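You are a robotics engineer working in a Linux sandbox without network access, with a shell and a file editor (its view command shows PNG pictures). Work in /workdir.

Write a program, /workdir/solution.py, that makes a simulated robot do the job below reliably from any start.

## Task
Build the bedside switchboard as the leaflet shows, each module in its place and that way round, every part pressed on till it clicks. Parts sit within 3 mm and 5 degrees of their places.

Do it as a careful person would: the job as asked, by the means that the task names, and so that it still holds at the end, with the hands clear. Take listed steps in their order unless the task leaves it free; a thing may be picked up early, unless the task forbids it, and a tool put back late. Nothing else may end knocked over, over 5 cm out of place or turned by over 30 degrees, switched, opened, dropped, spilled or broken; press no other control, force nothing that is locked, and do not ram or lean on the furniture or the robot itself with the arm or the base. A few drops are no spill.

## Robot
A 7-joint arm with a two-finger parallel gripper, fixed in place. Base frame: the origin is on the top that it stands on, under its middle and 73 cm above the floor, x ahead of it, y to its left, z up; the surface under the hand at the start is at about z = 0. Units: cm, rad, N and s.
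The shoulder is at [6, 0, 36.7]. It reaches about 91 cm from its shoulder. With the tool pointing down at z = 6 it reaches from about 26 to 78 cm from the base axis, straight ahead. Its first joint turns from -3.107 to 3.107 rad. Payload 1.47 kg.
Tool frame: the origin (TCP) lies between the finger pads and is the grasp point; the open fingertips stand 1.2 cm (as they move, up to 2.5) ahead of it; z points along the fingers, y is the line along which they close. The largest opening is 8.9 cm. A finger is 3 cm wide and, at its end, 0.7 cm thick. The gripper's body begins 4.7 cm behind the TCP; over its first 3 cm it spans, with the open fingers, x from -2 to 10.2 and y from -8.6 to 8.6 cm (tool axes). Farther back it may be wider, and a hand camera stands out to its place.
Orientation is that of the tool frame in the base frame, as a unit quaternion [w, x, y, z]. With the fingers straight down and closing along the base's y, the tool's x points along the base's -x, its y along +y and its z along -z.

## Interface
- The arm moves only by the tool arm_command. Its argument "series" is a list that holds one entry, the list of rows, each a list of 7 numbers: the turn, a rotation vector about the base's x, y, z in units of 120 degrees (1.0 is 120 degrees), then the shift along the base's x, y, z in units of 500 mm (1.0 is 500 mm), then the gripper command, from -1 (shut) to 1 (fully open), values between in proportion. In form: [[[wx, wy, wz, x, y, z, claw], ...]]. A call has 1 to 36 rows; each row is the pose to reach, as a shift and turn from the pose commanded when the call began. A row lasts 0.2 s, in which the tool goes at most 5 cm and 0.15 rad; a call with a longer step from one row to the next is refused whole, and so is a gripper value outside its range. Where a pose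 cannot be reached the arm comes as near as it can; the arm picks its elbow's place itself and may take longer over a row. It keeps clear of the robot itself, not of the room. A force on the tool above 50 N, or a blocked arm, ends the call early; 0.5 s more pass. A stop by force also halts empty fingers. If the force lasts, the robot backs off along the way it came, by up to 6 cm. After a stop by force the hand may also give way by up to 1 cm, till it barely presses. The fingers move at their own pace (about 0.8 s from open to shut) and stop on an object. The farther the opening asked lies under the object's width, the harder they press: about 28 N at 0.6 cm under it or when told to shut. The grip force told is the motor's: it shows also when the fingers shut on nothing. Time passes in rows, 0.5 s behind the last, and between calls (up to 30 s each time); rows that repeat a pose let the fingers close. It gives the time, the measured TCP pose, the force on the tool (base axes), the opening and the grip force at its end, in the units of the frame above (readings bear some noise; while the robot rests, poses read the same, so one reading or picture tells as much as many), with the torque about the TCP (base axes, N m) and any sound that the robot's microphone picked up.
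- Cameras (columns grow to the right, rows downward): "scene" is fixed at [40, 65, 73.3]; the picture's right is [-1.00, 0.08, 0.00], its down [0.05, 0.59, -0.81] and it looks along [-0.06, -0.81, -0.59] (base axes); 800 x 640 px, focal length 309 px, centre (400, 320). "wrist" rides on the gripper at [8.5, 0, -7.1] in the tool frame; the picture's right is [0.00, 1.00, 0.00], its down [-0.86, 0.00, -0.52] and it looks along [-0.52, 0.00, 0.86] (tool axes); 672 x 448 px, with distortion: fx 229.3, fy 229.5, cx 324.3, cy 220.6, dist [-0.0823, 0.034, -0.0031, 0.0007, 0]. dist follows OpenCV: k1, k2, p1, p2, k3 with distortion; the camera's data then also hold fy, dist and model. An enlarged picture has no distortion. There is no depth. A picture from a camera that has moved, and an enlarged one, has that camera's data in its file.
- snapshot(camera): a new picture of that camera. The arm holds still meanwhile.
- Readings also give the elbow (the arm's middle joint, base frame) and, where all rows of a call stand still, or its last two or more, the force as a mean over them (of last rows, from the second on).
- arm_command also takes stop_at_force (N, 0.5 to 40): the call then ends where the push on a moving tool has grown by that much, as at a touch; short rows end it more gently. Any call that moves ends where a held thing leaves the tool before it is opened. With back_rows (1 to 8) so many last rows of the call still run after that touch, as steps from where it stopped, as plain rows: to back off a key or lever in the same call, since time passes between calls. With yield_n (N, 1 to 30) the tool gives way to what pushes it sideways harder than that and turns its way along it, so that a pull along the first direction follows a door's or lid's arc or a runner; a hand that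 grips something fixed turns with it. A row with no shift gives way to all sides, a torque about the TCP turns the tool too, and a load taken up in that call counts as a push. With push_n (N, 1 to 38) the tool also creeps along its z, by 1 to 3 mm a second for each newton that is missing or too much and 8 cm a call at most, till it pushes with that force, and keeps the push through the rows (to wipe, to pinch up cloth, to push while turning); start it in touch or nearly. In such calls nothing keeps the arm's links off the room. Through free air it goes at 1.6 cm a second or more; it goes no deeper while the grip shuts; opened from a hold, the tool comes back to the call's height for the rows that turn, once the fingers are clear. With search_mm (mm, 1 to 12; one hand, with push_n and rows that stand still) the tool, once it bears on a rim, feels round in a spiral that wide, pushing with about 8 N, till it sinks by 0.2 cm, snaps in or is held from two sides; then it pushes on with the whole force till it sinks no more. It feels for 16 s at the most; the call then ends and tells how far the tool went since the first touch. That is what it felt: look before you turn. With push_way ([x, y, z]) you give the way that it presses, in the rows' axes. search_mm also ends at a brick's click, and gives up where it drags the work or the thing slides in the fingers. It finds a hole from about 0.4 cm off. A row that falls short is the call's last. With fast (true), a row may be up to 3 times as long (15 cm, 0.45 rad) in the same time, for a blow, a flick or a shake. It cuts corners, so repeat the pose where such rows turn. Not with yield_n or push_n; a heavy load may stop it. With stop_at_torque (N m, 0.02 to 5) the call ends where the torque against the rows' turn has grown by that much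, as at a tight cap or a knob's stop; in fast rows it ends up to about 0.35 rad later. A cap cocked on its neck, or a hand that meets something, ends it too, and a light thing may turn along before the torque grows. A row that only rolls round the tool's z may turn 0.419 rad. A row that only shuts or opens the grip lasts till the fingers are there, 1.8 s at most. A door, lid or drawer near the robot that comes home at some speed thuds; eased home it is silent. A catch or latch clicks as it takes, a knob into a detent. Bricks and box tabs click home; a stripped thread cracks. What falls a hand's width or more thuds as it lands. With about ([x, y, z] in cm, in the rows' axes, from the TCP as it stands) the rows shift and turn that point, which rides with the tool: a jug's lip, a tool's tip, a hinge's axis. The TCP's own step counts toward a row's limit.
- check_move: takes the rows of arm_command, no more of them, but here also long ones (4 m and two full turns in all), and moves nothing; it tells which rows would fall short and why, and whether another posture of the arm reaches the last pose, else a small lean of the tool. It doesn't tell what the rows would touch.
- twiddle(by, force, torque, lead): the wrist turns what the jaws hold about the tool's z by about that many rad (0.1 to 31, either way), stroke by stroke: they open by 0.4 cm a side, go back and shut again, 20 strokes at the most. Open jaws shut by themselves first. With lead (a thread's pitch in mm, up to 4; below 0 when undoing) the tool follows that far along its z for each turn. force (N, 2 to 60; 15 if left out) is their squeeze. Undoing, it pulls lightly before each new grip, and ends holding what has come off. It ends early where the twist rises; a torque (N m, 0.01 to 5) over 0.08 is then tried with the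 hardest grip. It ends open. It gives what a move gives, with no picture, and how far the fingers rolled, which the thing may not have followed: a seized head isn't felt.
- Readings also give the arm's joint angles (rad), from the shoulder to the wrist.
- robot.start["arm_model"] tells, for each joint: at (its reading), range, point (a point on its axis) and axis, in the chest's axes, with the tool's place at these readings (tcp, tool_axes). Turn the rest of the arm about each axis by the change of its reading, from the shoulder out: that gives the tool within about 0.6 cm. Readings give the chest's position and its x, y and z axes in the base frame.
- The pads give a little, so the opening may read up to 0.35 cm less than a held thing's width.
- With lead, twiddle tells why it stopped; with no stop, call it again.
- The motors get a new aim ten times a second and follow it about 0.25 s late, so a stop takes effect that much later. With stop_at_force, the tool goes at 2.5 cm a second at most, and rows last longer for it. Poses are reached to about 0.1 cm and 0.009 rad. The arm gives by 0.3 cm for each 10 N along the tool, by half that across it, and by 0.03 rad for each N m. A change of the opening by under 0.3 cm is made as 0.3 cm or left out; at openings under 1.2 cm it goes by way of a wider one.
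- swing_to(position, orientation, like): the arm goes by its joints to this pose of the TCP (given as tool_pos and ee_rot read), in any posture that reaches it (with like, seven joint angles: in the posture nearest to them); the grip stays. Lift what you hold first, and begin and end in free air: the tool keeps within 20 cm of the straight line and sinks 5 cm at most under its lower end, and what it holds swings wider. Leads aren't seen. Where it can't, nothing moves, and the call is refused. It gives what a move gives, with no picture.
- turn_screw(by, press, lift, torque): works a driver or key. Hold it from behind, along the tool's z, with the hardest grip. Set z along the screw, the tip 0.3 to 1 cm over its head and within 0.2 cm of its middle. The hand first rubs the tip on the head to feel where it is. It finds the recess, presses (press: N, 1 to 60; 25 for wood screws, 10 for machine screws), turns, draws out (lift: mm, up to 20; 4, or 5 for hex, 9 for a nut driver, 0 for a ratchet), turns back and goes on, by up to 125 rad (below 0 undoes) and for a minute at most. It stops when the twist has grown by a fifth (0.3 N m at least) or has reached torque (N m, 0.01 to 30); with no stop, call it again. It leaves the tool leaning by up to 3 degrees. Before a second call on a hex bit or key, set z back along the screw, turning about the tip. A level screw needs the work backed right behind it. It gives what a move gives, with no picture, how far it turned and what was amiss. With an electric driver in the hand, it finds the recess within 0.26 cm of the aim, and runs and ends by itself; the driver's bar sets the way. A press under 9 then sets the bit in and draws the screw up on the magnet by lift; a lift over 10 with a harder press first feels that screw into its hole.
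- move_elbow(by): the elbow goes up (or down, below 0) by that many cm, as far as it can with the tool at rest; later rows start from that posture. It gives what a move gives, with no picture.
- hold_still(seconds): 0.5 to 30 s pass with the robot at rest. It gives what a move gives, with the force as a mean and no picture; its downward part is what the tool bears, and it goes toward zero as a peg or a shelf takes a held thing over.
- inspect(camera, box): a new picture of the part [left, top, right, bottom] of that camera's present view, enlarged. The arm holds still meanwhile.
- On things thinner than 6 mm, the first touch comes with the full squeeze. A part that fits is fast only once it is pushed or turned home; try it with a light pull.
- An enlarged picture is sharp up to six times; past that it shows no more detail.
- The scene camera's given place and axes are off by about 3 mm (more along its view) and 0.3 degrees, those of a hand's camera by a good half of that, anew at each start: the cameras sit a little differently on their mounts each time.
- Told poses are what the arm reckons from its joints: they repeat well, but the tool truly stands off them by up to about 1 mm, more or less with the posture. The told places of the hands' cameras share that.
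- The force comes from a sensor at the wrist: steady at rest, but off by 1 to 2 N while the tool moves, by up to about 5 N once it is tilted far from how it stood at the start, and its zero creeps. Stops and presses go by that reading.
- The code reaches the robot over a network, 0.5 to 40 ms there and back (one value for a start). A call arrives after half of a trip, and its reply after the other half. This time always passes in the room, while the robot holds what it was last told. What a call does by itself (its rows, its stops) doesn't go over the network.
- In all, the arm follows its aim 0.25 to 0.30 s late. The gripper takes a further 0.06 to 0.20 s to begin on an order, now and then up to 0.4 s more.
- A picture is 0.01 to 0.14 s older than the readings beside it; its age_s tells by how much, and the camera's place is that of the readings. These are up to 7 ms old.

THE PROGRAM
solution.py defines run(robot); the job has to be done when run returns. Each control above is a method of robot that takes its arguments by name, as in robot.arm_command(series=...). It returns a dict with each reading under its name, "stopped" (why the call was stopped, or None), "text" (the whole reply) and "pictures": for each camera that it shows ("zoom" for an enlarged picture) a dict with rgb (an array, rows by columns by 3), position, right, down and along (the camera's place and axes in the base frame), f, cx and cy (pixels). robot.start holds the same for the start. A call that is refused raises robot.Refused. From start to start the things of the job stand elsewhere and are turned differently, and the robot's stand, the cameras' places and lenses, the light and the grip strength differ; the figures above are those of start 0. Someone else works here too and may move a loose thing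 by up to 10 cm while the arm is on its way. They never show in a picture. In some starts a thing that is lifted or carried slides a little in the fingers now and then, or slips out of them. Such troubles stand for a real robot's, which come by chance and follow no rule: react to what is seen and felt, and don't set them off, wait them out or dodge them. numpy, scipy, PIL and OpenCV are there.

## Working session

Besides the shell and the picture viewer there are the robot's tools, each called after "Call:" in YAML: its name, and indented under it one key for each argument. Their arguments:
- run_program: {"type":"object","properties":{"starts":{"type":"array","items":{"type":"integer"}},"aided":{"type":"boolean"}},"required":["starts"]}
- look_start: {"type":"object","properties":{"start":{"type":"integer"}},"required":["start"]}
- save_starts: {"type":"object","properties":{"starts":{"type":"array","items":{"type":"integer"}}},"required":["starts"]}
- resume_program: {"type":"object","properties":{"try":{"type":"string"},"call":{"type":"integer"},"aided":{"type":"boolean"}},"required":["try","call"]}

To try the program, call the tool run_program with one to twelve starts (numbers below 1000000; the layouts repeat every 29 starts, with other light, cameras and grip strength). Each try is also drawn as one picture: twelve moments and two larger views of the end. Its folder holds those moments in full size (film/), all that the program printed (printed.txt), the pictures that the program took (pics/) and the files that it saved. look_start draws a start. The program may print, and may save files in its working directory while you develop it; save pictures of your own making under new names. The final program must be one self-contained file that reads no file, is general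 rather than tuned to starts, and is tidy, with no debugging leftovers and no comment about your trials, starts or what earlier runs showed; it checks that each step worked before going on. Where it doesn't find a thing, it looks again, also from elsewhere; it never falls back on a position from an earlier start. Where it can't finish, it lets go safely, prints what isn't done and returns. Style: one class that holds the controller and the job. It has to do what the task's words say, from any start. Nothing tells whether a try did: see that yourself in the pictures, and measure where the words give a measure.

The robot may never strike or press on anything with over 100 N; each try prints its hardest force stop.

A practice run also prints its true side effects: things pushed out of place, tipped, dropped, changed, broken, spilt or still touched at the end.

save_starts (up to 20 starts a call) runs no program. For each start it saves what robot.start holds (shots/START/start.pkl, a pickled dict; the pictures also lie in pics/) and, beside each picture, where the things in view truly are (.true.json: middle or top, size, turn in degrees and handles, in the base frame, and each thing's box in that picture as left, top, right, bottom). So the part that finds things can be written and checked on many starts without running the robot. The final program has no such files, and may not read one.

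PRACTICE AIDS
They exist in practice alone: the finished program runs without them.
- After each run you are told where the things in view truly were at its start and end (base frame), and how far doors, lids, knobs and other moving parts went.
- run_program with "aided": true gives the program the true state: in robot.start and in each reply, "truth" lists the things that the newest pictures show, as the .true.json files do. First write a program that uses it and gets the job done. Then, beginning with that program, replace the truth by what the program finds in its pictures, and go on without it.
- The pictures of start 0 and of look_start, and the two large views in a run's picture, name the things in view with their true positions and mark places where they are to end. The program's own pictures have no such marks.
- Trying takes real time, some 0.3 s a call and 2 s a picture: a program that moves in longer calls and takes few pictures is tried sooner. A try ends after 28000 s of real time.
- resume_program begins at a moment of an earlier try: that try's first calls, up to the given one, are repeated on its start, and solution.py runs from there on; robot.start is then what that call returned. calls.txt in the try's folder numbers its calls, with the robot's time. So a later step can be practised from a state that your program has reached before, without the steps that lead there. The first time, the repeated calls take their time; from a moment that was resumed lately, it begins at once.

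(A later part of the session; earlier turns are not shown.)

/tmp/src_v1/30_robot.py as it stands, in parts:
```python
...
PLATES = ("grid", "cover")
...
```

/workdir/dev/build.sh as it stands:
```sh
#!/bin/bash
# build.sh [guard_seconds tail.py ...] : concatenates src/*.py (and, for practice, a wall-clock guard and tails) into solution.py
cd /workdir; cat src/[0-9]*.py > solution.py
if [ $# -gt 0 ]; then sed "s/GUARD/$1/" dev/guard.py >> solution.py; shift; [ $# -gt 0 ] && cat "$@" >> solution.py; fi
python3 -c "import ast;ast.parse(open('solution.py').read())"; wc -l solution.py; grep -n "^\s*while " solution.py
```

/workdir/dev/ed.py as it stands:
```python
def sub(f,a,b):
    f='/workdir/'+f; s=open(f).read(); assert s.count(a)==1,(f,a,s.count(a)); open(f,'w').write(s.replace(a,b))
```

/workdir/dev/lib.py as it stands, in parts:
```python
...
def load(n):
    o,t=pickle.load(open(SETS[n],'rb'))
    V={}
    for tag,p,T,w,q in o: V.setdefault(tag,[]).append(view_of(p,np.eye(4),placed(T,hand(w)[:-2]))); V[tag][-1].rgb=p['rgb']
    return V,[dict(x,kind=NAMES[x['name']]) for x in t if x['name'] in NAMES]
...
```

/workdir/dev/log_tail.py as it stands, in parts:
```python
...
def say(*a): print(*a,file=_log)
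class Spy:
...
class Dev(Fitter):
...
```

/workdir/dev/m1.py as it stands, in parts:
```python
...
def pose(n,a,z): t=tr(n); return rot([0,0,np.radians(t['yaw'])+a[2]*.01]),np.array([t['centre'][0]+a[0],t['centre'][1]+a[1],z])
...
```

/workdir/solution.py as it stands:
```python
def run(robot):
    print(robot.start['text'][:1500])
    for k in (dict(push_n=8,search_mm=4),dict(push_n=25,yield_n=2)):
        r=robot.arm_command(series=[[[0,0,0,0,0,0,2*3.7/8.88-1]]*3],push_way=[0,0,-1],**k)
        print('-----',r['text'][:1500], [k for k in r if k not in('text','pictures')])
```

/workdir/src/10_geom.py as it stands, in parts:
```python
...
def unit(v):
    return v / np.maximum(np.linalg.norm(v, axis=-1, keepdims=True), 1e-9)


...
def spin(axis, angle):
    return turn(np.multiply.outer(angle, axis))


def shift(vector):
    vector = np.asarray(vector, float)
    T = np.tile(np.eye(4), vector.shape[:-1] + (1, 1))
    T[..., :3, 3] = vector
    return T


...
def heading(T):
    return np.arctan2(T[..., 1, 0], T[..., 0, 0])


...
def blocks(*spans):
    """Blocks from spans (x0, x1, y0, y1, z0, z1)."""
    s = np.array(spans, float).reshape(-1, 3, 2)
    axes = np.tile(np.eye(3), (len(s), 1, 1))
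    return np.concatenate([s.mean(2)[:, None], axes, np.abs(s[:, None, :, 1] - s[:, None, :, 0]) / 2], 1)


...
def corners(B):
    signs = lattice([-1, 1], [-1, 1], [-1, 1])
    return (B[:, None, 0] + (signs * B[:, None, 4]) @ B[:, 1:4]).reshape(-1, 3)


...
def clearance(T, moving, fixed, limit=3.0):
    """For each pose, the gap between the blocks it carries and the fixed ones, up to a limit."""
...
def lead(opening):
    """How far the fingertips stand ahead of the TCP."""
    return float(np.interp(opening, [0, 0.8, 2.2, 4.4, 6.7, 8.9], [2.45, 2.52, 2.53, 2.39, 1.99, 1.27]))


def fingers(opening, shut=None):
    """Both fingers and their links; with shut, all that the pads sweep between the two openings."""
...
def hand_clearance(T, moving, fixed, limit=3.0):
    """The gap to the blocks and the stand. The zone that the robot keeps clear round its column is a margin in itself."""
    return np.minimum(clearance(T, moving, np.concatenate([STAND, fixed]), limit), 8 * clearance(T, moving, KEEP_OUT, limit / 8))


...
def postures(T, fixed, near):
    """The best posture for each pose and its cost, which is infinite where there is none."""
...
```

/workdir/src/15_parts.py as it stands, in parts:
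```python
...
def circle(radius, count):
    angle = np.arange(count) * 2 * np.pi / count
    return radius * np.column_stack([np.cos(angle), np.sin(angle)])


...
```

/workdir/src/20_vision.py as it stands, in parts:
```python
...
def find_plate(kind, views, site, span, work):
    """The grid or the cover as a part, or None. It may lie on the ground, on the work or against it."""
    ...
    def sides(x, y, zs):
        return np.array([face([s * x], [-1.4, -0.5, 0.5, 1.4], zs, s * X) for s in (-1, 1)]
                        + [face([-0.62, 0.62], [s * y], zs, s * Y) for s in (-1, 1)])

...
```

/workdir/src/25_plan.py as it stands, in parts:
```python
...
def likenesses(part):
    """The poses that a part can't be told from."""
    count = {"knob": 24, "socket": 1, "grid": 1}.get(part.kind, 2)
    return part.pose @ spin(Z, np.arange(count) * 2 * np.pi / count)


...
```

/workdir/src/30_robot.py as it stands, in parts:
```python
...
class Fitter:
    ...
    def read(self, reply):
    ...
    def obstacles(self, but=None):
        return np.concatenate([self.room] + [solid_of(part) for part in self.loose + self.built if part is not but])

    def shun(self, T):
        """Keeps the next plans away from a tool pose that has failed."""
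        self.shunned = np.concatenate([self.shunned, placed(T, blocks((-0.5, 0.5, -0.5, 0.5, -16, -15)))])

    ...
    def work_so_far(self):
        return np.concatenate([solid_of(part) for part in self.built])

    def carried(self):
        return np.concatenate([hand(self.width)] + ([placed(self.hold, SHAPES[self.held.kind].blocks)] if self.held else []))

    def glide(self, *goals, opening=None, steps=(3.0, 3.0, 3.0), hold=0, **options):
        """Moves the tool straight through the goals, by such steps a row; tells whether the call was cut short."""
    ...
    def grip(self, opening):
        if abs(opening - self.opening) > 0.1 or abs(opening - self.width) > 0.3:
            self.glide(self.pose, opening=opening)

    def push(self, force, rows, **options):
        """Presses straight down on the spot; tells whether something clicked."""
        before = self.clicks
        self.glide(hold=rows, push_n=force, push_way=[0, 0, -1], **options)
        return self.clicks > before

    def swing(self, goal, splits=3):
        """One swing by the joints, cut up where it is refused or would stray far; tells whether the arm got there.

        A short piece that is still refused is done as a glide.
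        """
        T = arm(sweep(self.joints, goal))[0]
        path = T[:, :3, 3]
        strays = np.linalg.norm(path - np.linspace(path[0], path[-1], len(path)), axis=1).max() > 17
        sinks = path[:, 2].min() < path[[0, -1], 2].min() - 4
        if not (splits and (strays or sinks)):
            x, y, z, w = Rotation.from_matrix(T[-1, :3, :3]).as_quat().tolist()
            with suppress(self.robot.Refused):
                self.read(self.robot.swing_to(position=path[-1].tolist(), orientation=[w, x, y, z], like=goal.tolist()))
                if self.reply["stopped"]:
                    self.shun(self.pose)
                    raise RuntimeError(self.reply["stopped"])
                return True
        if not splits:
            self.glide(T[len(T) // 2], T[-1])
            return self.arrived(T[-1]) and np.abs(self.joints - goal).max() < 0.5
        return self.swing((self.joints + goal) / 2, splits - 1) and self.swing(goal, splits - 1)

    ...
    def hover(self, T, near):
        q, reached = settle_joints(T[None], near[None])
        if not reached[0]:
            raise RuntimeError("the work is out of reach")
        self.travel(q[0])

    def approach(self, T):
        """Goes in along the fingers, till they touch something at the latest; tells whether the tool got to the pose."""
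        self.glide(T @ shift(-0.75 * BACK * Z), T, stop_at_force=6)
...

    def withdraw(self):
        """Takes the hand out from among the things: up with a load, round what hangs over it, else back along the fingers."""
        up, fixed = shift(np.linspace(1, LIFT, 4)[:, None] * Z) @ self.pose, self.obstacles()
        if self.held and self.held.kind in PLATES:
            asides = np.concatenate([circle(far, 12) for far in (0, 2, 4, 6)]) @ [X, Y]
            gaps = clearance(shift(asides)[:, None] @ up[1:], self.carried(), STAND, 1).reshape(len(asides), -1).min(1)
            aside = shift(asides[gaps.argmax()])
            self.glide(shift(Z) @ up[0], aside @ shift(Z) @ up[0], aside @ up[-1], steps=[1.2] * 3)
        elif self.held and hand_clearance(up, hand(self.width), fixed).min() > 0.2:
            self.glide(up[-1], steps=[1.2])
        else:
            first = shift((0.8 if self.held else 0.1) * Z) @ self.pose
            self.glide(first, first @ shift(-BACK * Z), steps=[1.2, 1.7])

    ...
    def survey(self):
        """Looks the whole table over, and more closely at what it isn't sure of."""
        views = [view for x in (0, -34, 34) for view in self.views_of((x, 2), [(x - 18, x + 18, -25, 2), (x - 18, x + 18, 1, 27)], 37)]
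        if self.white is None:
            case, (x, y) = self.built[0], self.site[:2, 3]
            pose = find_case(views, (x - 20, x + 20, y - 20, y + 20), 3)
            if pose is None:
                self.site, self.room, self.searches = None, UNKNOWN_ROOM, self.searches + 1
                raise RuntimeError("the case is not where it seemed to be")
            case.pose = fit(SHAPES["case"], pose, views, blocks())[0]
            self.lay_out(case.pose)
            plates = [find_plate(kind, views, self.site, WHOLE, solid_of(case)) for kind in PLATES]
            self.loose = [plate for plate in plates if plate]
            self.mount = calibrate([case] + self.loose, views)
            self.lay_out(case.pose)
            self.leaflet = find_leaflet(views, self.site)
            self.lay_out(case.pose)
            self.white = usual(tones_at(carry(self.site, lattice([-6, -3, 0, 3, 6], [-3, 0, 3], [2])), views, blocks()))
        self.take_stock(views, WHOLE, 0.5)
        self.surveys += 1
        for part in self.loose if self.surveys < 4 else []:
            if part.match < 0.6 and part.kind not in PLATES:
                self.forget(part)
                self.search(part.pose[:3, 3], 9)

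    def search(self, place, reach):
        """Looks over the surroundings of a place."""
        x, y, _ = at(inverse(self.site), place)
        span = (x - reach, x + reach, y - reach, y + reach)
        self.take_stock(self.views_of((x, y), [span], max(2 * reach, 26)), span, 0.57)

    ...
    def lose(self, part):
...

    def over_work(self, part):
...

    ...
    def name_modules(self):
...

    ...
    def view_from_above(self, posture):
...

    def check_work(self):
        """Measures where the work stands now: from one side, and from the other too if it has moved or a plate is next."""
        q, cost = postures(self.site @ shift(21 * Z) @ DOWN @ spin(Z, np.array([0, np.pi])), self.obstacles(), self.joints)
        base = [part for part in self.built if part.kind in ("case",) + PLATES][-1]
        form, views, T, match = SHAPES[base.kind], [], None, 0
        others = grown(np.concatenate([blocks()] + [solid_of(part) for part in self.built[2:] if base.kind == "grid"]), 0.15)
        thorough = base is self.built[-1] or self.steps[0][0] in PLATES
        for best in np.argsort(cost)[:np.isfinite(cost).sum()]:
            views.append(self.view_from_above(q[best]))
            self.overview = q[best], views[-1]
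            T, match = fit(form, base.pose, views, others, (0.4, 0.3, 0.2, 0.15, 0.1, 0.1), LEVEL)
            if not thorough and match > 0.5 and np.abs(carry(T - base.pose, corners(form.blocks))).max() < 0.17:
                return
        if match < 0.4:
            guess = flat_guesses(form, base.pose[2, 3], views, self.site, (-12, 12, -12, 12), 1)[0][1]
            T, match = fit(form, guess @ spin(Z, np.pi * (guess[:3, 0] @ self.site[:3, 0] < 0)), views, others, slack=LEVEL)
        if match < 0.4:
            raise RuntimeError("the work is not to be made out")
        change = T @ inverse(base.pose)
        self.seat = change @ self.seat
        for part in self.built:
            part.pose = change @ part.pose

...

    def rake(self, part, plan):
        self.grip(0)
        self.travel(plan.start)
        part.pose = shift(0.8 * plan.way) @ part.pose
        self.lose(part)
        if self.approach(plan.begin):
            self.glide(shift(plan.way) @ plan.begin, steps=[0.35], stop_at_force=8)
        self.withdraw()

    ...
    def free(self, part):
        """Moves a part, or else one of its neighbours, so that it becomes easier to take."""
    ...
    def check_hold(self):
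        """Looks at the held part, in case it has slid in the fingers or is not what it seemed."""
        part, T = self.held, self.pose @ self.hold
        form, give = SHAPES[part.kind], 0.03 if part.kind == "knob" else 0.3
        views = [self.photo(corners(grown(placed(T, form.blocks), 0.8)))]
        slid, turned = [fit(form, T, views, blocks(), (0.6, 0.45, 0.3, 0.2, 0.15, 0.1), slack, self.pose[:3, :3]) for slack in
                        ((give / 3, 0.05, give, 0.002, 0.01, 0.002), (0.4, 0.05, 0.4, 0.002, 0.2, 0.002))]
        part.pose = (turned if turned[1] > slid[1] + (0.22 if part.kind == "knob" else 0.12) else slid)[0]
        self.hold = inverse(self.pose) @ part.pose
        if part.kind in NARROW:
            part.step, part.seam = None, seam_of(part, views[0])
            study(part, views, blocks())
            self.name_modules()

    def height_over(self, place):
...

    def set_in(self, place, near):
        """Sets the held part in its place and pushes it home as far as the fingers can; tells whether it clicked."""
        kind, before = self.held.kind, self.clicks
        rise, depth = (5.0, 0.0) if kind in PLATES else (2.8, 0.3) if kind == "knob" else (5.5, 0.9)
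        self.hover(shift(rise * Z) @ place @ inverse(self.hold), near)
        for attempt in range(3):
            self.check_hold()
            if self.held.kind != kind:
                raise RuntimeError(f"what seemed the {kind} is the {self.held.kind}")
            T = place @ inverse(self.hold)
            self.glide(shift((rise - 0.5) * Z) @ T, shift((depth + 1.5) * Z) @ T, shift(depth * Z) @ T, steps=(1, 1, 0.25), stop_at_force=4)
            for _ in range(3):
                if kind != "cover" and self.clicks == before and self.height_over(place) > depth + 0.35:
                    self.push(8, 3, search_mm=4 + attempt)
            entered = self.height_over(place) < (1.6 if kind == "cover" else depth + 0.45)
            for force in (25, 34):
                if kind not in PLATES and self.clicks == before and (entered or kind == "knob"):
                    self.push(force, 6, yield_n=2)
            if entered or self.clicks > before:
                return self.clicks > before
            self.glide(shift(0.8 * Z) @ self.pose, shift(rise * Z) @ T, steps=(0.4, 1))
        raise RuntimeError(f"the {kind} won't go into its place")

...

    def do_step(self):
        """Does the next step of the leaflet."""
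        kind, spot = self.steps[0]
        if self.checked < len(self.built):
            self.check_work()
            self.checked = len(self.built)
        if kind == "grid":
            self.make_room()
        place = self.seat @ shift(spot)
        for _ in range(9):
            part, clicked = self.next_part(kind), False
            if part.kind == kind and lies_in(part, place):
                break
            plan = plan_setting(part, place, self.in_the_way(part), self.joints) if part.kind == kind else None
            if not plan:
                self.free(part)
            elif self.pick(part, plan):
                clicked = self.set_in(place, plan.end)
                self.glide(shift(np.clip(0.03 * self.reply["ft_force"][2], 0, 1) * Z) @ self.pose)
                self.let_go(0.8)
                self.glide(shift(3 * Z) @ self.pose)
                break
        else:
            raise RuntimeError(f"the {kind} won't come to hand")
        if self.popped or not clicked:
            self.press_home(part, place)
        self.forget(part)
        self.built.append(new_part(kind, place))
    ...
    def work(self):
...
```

```bash
cd /workdir/dev; python3 - <<'EOF'
from ed import sub
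f='src/30_robot.py'
sub(f,'''        """Takes the hand out from among the things: up with a load, round what hangs over it, else back along the fingers."""
        up, fixed = shift(np.linspace(1, LIFT, 4)[:, None] * Z) @ self.pose, self.obstacles()
        if self.held and self.held.kind in PLATES:
            asides = np.concatenate([circle(far, 12) for far in (0, 2, 4, 6)]) @ [X, Y]
            gaps = clearance(shift(asides)[:, None] @ up[1:], self.carried(), STAND, 1).reshape(len(asides), -1).min(1)
            aside = shift(asides[gaps.argmax()])
            self.glide(shift(Z) @ up[0], aside @ shift(Z) @ up[0], aside @ up[-1], steps=[1.2] * 3)
        elif''','''        """Takes the hand out from among the things: up with a load, and out from under the stand, else back along the fingers."""
        up, fixed = shift(np.linspace(1, LIFT, 4)[:, None] * Z) @ self.pose, self.obstacles()
        if self.held and self.held.kind in PLATES and clearance(up, self.carried(), STAND).min() < 0.8:
            ways = shift(np.concatenate([circle(far, 12) for far in (2, 4, 6)]) @ [X, Y])[:, None] @ up[1:]
            way = ways[hand_clearance(ways, self.carried(), fixed, 1.2).reshape(len(ways), -1).min(1).argmax()]
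            self.glide(up[1], way[0], way[-1], steps=[1.2] * 3)
        elif''')
# rake
sub(f,'''        if self.approach(plan.begin):
            self.glide(shift(plan.way) @ plan.begin, steps=[0.35], stop_at_force=8)
        self.withdraw()''','''        end = shift(plan.way) @ plan.begin
        if self.approach(plan.begin) and self.glide(end, steps=[0.35], stop_at_force=8):
            self.shun(plan.begin)
            self.glide(shift(0.6 * unit(plan.way) + 0.6 * Z) @ self.pose, shift(0.8 * Z) @ end, steps=[0.35] * 2, stop_at_force=8)
        self.withdraw()''')
sub(f,'''    def rake(self, part, plan):
''','''    def rake(self, part, plan):
        """Pushes a part along with the shut fingers. Where it jams they go on rising, so as to roll it."""
''')
# in-hand fit
sub(f,'''        slid, turned = [fit(form, T, views, blocks(), (0.6, 0.45, 0.3, 0.2, 0.15, 0.1), slack, self.pose[:3, :3]) for slack in
                        ((give / 3, 0.05, give, 0.002, 0.01, 0.002), (0.4, 0.05, 0.4, 0.002, 0.2, 0.002))]
        part.pose = (turned if turned[1] > slid[1] + (0.22 if part.kind == "knob" else 0.12) else slid)[0]
''','''        skew, doubt = (0.03, 0.02) if part.kind in PLATES else (0.002, 0.22 if part.kind == "knob" else 0.12)
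        slid, turned = [fit(form, T, views, blocks(), (0.6, 0.45, 0.3, 0.2, 0.15, 0.1), slack, self.pose[:3, :3]) for slack in
                        ((give / 3, 0.05, give, 0.002, 0.01, 0.002), (0.4, 0.05, 0.4, skew, 0.2, skew))]
        part.pose = (turned if turned[1] > slid[1] + doubt else slid)[0]
''')
# misfit
sub(f,'''            entered = self.height_over(place) < (1.6 if kind == "cover" else depth + 0.45)
            for force in (25, 34):
                if kind not in PLATES and self.clicks == before and (entered or kind == "knob"):
                    self.push(force, 6, yield_n=2)
            if entered or self.clicks > before:
                return self.clicks > before
            self.glide(shift(0.8 * Z) @ self.pose, shift(rise * Z) @ T, steps=(0.4, 1))
''','''            height = self.height_over(place)
            entered = height < (1.6 if kind == "cover" else depth + 0.45)
            for force in (25, 34):
                if kind not in PLATES and self.clicks == before and (entered or kind == "knob"):
                    self.push(force, 6, yield_n=2)
            misfit = kind in ORDER and height < 0.25
            if self.clicks > before or (entered and not misfit):
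                return self.clicks > before
            self.glide(shift(1.6 * Z) @ self.pose, shift(rise * Z) @ T, steps=(0.4, 1), yield_n=3)
            if misfit:
                self.held.misfits.append(kind)
                self.name_modules()
                raise RuntimeError(f"what seemed the {kind} goes into its place without a click")
''')
sub(f,'self.search(part.pose[:3, 3], 9)','self.search(part.pose[:3, 3], 9, 0.52)')
sub(f,'def search(self, place, reach):','def search(self, place, reach, least=0.57):')
sub(f,'max(2 * reach, 26)), span, 0.57)','max(2 * reach, 26)), span, least)')
EOF
grep -n "def press_home" -A28 ../src/30_robot.py | head -5
```

```text
557:    def press_home(self, part, place):
558-        """Presses on a part with the shut fingers, in its middle and then round about, till it clicks."""
559-        if part.kind in PLATES:
560-            spots = [(0, 0), (-8.6, 0), (8.6, 0), (0, -6.8), (0, 6.8), (0, 0)]
561-        else:
```

```bash
cd /workdir/dev; python3 - <<'EOF'
from ed import sub
f='src/30_robot.py'
s=open('/workdir/'+f).read()
a=s.index('    def press_home(self, part, place):'); b=s.index('    def do_step(self):')
sub(f,s[a:b],'''    def find_cover(self, part, place):
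        """Looks how the cover lies on the work."""
        views = [self.view_from_above(posture) for posture in self.overhead()]
        found = find_plate("cover", views, self.site, (-12, 12, -12, 12), self.work_so_far())
        if found is None or not self.over_work(found):
            self.lose(part)
            raise RuntimeError("the cover is no longer on the work")
        part.pose = max(likenesses(found), key=lambda pose: pose[:3, 0] @ place[:3, 0])

    def press_home(self, part, place):
        """Presses on a part with the shut fingers, in its middle and then round about, till it clicks.

        A cover that doesn't click at once is looked at, and drawn into its place if it lies beside it.
        """
        if part.kind in PLATES:
            spots = [(0, 0), (0, 0), (-8.6, 0), (8.6, 0), (0, -6.8), (0, 6.8), (0, 0)]
        else:
            spots = [(0.5, y) for y in ((0,) if part.kind == "knob" else (0, -1.5, 1.5, 0))]
        top, before = corners(SHAPES[part.kind].blocks)[:, 2].max(), self.clicks
        part.tries += 1
        for count, (x, y) in enumerate(spots):
            astray = np.zeros(3)
            if part.kind == "cover" and (count or part.tries > 1):
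                self.find_cover(part, place)
                astray = at(part.pose - place, [x, y, top]) * [1, 1, 0]
            T = shift(at(place, [x, y, top]) + lead(0) * Z) @ spin(Z, heading(place)) @ DOWN @ spin(Z, np.array([0, np.pi]))
            q, cost = postures(T, self.obstacles(), self.joints)
            T, far = shift(astray) @ T[cost.argmin()], np.linalg.norm(astray)
            self.grip(0)
            self.hover(shift(3 * Z) @ T, q[cost.argmin()])
            self.glide(shift(1.2 * Z) @ T, T, steps=(1, 0.25), stop_at_force=5)
            if far > 0.1:
                self.glide(self.pose, shift(-astray) @ self.pose, steps=[1, max(0.1, far / 25)], hold=2, push_n=5, push_way=-Z)
            if self.clicks == before and far < 0.4:
                self.press(36)
            excess = (self.pose - T)[2, 3]
            self.glide(shift(3 * Z) @ self.pose)
            if self.clicks > before:
                return
        if excess > 0.15:
            part.pose = part.pose if part.kind == "cover" else shift(excess * Z) @ place
            raise RuntimeError(f"the {part.kind} won't click home")
        print(f"the {part.kind} is down in its place, but was not heard to click")

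''')
sub(f,'''push_n=5, push_way=-Z)''','''push_n=5, push_way=[0, 0, -1])''')
s=open('/workdir/'+f).read()
a=s.index('    def push(self, force, rows, **options):'); b=s.index('    def swing(self')
sub(f,s[a:b],'''    def push(self, force, rows, **options):
        self.glide(hold=rows, push_n=force, push_way=[0, 0, -1], **options)

    def press(self, force):
        """Presses straight down on the spot and eases off again, giving way to the sides."""
        self.push(force, 7, yield_n=2)
        self.push(2, 4, yield_n=2)

''')
sub(f,'self.push(force, 6, yield_n=2)','self.press(force)')
sub(f,''', steps=(0.4, 1), yield_n=3)''',''', steps=(0.4, 1))''')
sub(f,'''                self.glide(shift(np.clip(0.03 * self.reply["ft_force"][2], 0, 1) * Z) @ self.pose)
''','')
sub(f,'''    def check_work(self):
        """Measures where the work stands now: from one side, and from the other too if it has moved or a plate is next."""
        q, cost = postures(self.site @ shift(21 * Z) @ DOWN @ spin(Z, np.array([0, np.pi])), self.obstacles(), self.joints)
''','''    def overhead(self):
        """The postures in which the camera looks down on the work from either end, the nearer first."""
        q, cost = postures(self.site @ shift(21 * Z) @ DOWN @ spin(Z, np.array([0, np.pi])), self.obstacles(), self.joints)
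        return q[np.argsort(cost)[:np.isfinite(cost).sum()]]

    def check_work(self):
        """Measures where the work stands now: from one side, and from the other too if it has moved or a plate is next."""
''')
sub(f,'''        for best in np.argsort(cost)[:np.isfinite(cost).sum()]:
            views.append(self.view_from_above(q[best]))
            self.overview = q[best], views[-1]
''','''        for posture in self.overhead():
            views.append(self.view_from_above(posture))
            self.overview = posture, views[-1]
''')
sub(f,'''            if not plan:
                self.free(part)
''','''            if not plan and part.kind == kind == "cover" and self.over_work(part):
                part.tries = max(part.tries, 1)
                break
            if not plan:
                self.free(part)
''')
EOF
cat guard.py; cat > resume_tail.py <<'EOF'

def run(robot):
    spy=Spy(robot)
    st=pickle.load(open('STATEFILE','rb'))
    robot.start['pictures']={'wrist':st['lens']}
    f=spy.f=Dev(spy); f.__dict__.update(st); f.read(robot.start)
    for p in f.loose+f.built: p.misfits=[]; p.seam=getattr(p,'seam',None)
    SETUP
    try: f.work()
    except Exception: say(traceback.format_exc()); print(traceback.format_exc()[-600:])
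    print('sim',round(f.reply['time']),'calls',spy.n)
EOF
cd ..; dev/build.sh 3300 dev/log_tail.py dev/resume_tail.py; python3 - <<'EOF'
s=open('/workdir/solution.py').read()
s=s.replace('STATEFILE','/workdir/runs/023_start15/state775.pkl').replace('    SETUP\n','''    f.checked=len(f.built); c=[p for p in f.loose if p.kind=='cover'][0]; c.pose=f.seat@shift(1.3*Z); f.opening=3.2; f.steps=f.steps[:2]; f.loose=[p for p in f.loose if p.kind!='knob']+[p for p in f.loose if p.kind=='knob'][:1]\n''')
open('/workdir/solution.py','w').write(s)
EOF
```

```text
import faulthandler,sys
faulthandler.dump_traceback_later(GUARD, exit=True, file=sys.__stderr__)
1965 solution.py
```

Call:
resume_program:
  try: "023_start15"
  call: 793
  aided: true

```text
start 15: the program ran to its end; ended at 1532 s after 133 calls; force stops 1, the hardest at 50 N; side effects: none; picture: runs/025_start15/film.png
truly, at the start (base frame, cm): grid frame middle [57.5, 34.1, 2.4], turned -15.0 degrees; indicator module middle [80.0, 25.7, 2.8], turned -111.0 degrees; white switch module middle [68.6, 6.0, 2.8], turned 132.0 degrees; white switch module middle [43.0, -13.8, 2.8], turned 99.0 degrees; white switch module middle [22.0, -35.7, 1.1], turned -170.0 degrees; white switch module middle [57.3, 1.3, 2.8], turned 36.0 degrees; dimmer module middle [46.3, -8.5, 2.8], turned -59.0 degrees; fan regulator module middle [65.8, 13.2, 2.8], turned 166.0 degrees; three-pin module middle [39.2, -19.5, 3.4], turned -135.0 degrees; red switch module middle [30.5, -33.3, 2.8], turned 76.0 degrees; charger module middle [80.2, 9.6, 1.7], turned -60.0 degrees; blank module middle [62.9, 4.2, 3.4], turned -135.0 degrees; cover plate middle [24.0, -12.0, 2.5], turned -135.0 degrees;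 small knob middle [37.6, 12.4, 2.5], turned 25.0 degrees; small knob middle [31.5, 11.4, 2.5], turned -122.0 degrees; surface case middle [44.9, 5.3, 4.5], turned -135.0 degrees
truly, at the end (base frame, cm): grid frame middle [44.9, 5.3, 6.6], turned -136.0 degrees; indicator module middle [41.6, 7.0, 6.9], turned -135.0 degrees; white switch module middle [46.6, 2.0, 6.9], turned 44.0 degrees; white switch module middle [49.8, 5.2, 6.9], turned 45.0 degrees; white switch module middle [48.2, 3.6, 6.9], turned -135.0 degrees; white switch module middle [51.5, 6.9, 6.9], turned 44.0 degrees; dimmer module middle [44.9, 0.4, 7.3], turned -135.0 degrees; fan regulator module middle [43.3, -1.2, 7.3], turned 45.0 degrees; three-pin module middle [45.7, 11.0, 6.8], turned -136.0 degrees; red switch module middle [43.3, 8.6, 6.9], turned 45.0 degrees; charger module middle [40.0, 5.4, 6.8], turned 45.0 degrees; blank module middle [38.4, 3.8, 6.8], turned -135.0 degrees; cover plate middle [44.9, 5.3, 7.5], turned -136.0 degrees; small knob middle [44.9, 0.4, 9.2], turned -73.0 degrees; small knob middle [31.6, 11.5, 2.5], turned -122.0 degrees; surface case middle [44.9, 5.3, 4.5], turned -135.0 degrees
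the fingers met something by the knob
the switchboard is built
sim 1532 calls 133
```

```bash
cd /workdir; grep -v "photo\|travel" runs/025_start15/log.txt | cut -c1-175 | head -90
```

```text
== step 13 cover call 0 cpu 0
1 1242.2 grip<press_home<do_step  [-0.58 -0.21 14.66] w 0.0 F [ 0.8 -0.3  0.1]   
3 1245.0 press_home<do_step {'stop_at_force': 5} [-0.   -0.08 11.8 ] w 0.0 F [ 0.5 -0.1  0.6]   STOP stopped in row 4: the force on the tool changed by as much as was asked; t
4 1246.0 push<press<press_home {'push_n': 36, 'yield_n': 2} [-0.14 -0.04 11.81] w 0.0 F [0.  0.1 1.1]   STOP stopped in row 3: the force on the tool passed its limit at 50 N (
5 1247.4 push<press<press_home {'push_n': 2, 'yield_n': 2} [-0.17 -0.02 11.81] w 0.0 F [ 0.4 -0.2  0.7]   
6 1248.3 press_home<do_step  [-0.15 -0.02 14.77] w 0.0 F [ 0.5 -0.2  0.3]   
7 1250.1 grip<view_from_above<find_cover  [-0.17  0.01 14.78] w 8.84 F [ 0.4 -0.3  0. ]   
12 1272.7 grip<press_home<do_step  [ 0.   -0.   20.99] w 0.0 F [1.  0.  0.5]   
14 1275.6 press_home<do_step {'stop_at_force': 5} [ 0.41 -0.02 11.76] w 0.0 F [-0.4 -0.4  1.5]   STOP stopped in row 6: the force on the tool changed by as much as was asked; 
15 1277.8 press_home<do_step {'push_n': 5} [-0.01 -0.06 11.55] w 0.0 F [-0.7 -0.5  3.4]   
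16 1278.7 press_home<do_step  [ 0.   -0.07 14.36] w 0.0 F [ 0.8 -0.2  0. ]   
17 1280.3 grip<view_from_above<find_cover  [-0.02 -0.05 14.36] w 8.87 F [ 0.4 -0.1  0.1]   
22 1302.5 grip<press_home<do_step  [-0.05 -0.01 21.  ] w 0.0 F [0.3 0.  0.4]   
24 1305.6 press_home<do_step {'stop_at_force': 5} [-8.44  0.02 11.95] w 0.0 F [ 0.2 -0.6  2.1]   STOP stopped in row 5: the force on the tool changed by as much as was asked; 
25 1307.4 press_home<do_step {'push_n': 5} [-8.58 -0.02 11.46] w 0.0 F [ 0.4 -0.3  0.2]   
26 1309.3 push<press<press_home {'push_n': 36, 'yield_n': 2} [-8.65  0.02 10.83] w 0.0 F [-1.5 -1.4 31.6]   
27 1310.7 push<press<press_home {'push_n': 2, 'yield_n': 2} [-8.25 -0.23 10.94] w 0.0 F [2.8 0.1 5.2]   
28 1311.6 press_home<do_step  [-7.98 -0.41 13.66] w 0.0 F [ 0.7 -0.1  0.1]   
29 1313.3 grip<view_from_above<find_cover  [-7.99 -0.42 13.64] w 8.87 F [ 0.7 -0.5  0.1]   
34 1335.9 grip<press_home<do_step  [-0.02  0.   20.96] w 0.0 F [ 0.5 -0.2  0.1]   
36 1339.5 press_home<do_step {'stop_at_force': 5} [ 8.55 -0.19 10.95] w 0.0 F [ 0.6 -0.2  0.8]   STOP stopped in row 7: the force on the tool changed by as much as was asked; 
37 1341.4 push<press<press_home {'push_n': 36, 'yield_n': 2} [ 8.55 -0.17 10.78] w 0.0 F [-2.   1.  35.3]   
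38 1342.8 push<press<press_home {'push_n': 2, 'yield_n': 2} [ 8.98 -0.65 10.91] w 0.0 F [ 2.3 -0.2  2.8]   
39 1343.7 press_home<do_step  [ 9.05 -0.7  13.76] w 0.0 F [ 0.7 -0.3  0. ]   
40 1345.5 grip<view_from_above<find_cover  [ 9.08 -0.7  13.78] w 8.87 F [0.6 0.  0.2]   
45 1368.7 grip<press_home<do_step  [ 0.   -0.   21.07] w 0.0 F [ 0.5 -0.1  0. ]   
47 1372.3 press_home<do_step {'stop_at_force': 5} [-0.29 -6.89 10.93] w 0.0 F [ 0.3 -0.2  1.8]   STOP stopped in row 7: the force on the tool changed by as much as was asked; 
48 1374.0 press_home<do_step {'push_n': 5} [-0.21 -6.84 10.93] w 0.0 F [0.9 1.9 4.5]   
49 1376.0 push<press<press_home {'push_n': 36, 'yield_n': 2} [-0.24 -6.88 10.79] w 0.0 F [-3.7 -1.8 37.8]   
50 1377.3 push<press<press_home {'push_n': 2, 'yield_n': 2} [ 0.25 -7.16 10.94] w 0.0 F [2.7 0.4 3.7]   
51 1378.3 press_home<do_step  [ 0.46 -7.24 13.72] w 0.0 F [ 0.6  0.  -0.1]   
52 1379.8 grip<view_from_above<find_cover  [ 0.44 -7.22 13.71] w 8.87 F [ 0.9 -0.1  0.3]   
57 1402.6 grip<press_home<do_step  [-0.  0. 21.] w 0.0 F [ 0.5 -0.2  0.3]   
59 1406.2 press_home<do_step {'stop_at_force': 5} [ 0.    6.69 10.94] w 0.0 F [ 1.  -0.1  1.4]   STOP stopped in row 7: the force on the tool changed by as much as was asked; 
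60 1408.2 push<press<press_home {'push_n': 36, 'yield_n': 2} [-0.06  6.77 10.81] w 0.0 F [-1.5 -0.4 34.8]   
61 1409.5 push<press<press_home {'push_n': 2, 'yield_n': 2} [ 0.31  6.46 10.93] w 0.0 F [ 1.4 -0.3  5.4]   
62 1410.4 press_home<do_step  [ 0.48  6.25 13.64] w 0.0 F [0.8 0.1 0.4]   
63 1412.0 grip<view_from_above<find_cover  [ 0.48  6.28 13.64] w 8.87 F [ 0.8 -0.4  0. ]   
68 1435.8 grip<press_home<do_step  [ 0.02 -0.   21.  ] w 0.0 F [ 0.8 -0.3  0. ]   
70 1439.3 press_home<do_step {'stop_at_force': 5} [-0.04 -0.05 10.93] w 0.0 F [ 0.9 -0.2  1.2]   STOP stopped in row 7: the force on the tool changed by as much as was asked; 
71 1440.8 press_home<do_step {'push_n': 5} [-0.04  0.01 10.93] w 0.0 F [0.3 1.2 4.4]   
72 1442.8 push<press<press_home {'push_n': 36, 'yield_n': 2} [-0.1  -0.   10.81] w 0.0 F [-3.9 -0.3 37.3]  HEARD snap 
73 1444.1 push<press<press_home {'push_n': 2, 'yield_n': 2} [ 0.34 -0.4  10.82] w 0.0 F [1.5 0.9 3.5]   
74 1445.1 press_home<do_step  [ 0.55 -0.51 13.59] w 0.0 F [ 0.7 -0.1  0. ]   
== step 14 knob call 74 cpu 97
75 1446.6 grip<view_from_above<check_work  [ 0.54 -0.51 13.6 ] w 8.87 F [ 0.5 -0.3  0. ]   
   seat [ 0.02  0.04 -0.  ] -0.0032 err [ 0.5  -0.51  0.05] tilt 0/0 yaw -135/-135.0
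80 1453.3 grip<pick<do_step  [ 0.03  0.   20.95] w 3.23 F [ 0.6  0.  -0.1]   
   confirm knob [  0.2  -10.22   2.45] up 1.00 m 0.56 moved [-0.05 -0.1   0.  ] True err [-0.01 -0.13 -0.05] tilt 0/0 yaw 70/25.0
84 1459.2 approach<pick<do_step {'stop_at_force': 6} [  0.26 -10.22   5.4 ] w 3.23 F [-0.2 -0.6  1.8]   STOP stopped in row 3: the force on the tool changed by as much as was 
85 1460.6 withdraw<pick<do_step  [  0.26 -10.25  10.49] w 3.23 F [0.7 0.  0. ]   
!!  the fingers met something by the knob
86 1461.9 withdraw<recover  [  0.32 -10.3   15.58] w 3.23 F [ 0.3 -0.1  0.2]   
== step 14 knob call 86 cpu 97
87 1463.9 grip<view_from_above<search_work  [  0.31 -10.28  15.62] w 8.87 F [ 0.8 -0.2  0. ]   
   on work []
   stock knob [  0.13 -10.27   2.45] up 1.00 m 0.66
   missing []
107 1489.8 grip<pick<rearrange  [ 4.9  -4.3  19.77] w 3.33 F [ 0.5 -0.1  0.1]   
   confirm knob [  0.04 -10.14   2.45] up 1.00 m 0.47 moved [ 0.16 -0.03  0.  ] True err [ 0.16 -0.08 -0.05] tilt 0/0 yaw 179/25.0
111 1497.1 approach<pick<rearrange {'stop_at_force': 6} [  0.09 -10.38   5.02] w 3.33 F [ 0.8 -0.1 -0.4]   
112 1498.8 pick<rearrange<<genexpr>  [  0.09 -10.38   5.02] w 1.84 F [ 0.7  0.1 -0.1]   
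113 1500.1 withdraw<pick<rearrange  [  0.04 -12.91  10.14] w 1.84 F [ 0.8 -0.4 -0.4]   
116 1506.6 put<rearrange<<genexpr> {'stop_at_force': 3} [-12.11 -20.19   3.29] w 1.84 F [0.6 0.  0.2]   STOP stopped in row 12: the force on the tool changed by as much as was
117 1507.8 let_go<put<rearrange  [-12.11 -20.19   3.28] w 3.03 F [ 0.7 -0.3 -0.3]   
118 1509.1 withdraw<put<rearrange  [-13.86 -22.01   7.72] w 3.03 F [ 0.8 -0.3 -0.2]   
119 1510.4 grip<pick<do_step  [-13.88 -22.01   7.71] w 3.33 F [ 0.5  0.  -0.2]   
   confirm knob [-12.   -20.06   0.75] up 1.00 m 0.54 moved [-0.04  0.06  0.  ] True err [ 0.04 -0.05 -0.05] tilt 0/0 yaw 130/-19.0
122 1514.5 approach<pick<do_step {'stop_at_force': 6} [-12.03 -20.07   2.97] w 3.33 F [ 0.9 -0.1 -0.2]   
123 1516.2 pick<do_step  [-11.99 -20.08   2.96] w 1.84 F [0.7 0.  0. ]   
124 1517.6 withdraw<pick<do_step  [-12.03 -20.11   7.49] w 1.84 F [ 0.5 -0.1  0.1]   
   hold knob [-0.   -0.03 -0.  ] [-0.  0.  0.] err [ 0.02 -0.05  0.07] tilt 0/0 yaw -135/-75.0
128 1522.2 set_in<do_step {'stop_at_force': 4} [ 3.36  3.35 11.75] w 1.84 F [ 0.9 -0.8  0.1]   
129 1524.2 push<press<set_in {'push_n': 25, 'yield_n': 2} [ 3.37  3.41 11.32] w 1.84 F [-2.9 -0.5 25. ]  HEARD snap 
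130 1525.5 push<press<set_in {'push_n': 2, 'yield_n': 2} [ 3.4   3.36 11.33] w 1.84 F [ 2.8 -0.7  3.4]   
131 1527.4 let_go<do_step  [ 3.41  3.37 11.33] w 2.65 F [ 0.5 -0.1 -0.1]   
132 1528.3 do_step  [ 3.69  3.15 14.11] w 2.65 F [ 0.9 -0.4  0. ]   
133 1532.0 finish {'stop_at_force': 8} [ 3.61  3.15 22.  ] w 2.65 F [ 0.8 -0.2  0.2]   
```

```bash
cd /workdir; wc -l src/*.py; cat dev/build.sh; ls runs | tail -20
```

```text
  343 src/10_geom.py
  103 src/15_parts.py
  529 src/20_vision.py
  225 src/25_plan.py
  683 src/30_robot.py
 1883 total
#!/bin/bash
# build.sh [guard_seconds tail.py ...] : concatenates src/*.py (and, for practice, a wall-clock guard and tails) into solution.py
cd /workdir; cat src/[0-9]*.py > solution.py
if [ $# -gt 0 ]; then sed "s/GUARD/$1/" dev/guard.py >> solution.py; shift; [ $# -gt 0 ] && cat "$@" >> solution.py; fi
python3 -c "import ast;ast.parse(open('solution.py').read())"; wc -l solution.py; grep -n "^\s*while " solution.py
021_start9
022_start0
022_start1
022_start10
022_start12
022_start2
022_start38
022_start5
022_start6
023_start13
023_start14
023_start15
023_start16
023_start17
023_start18
023_start19
023_start6
023_start9
024_start15
025_start15
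```

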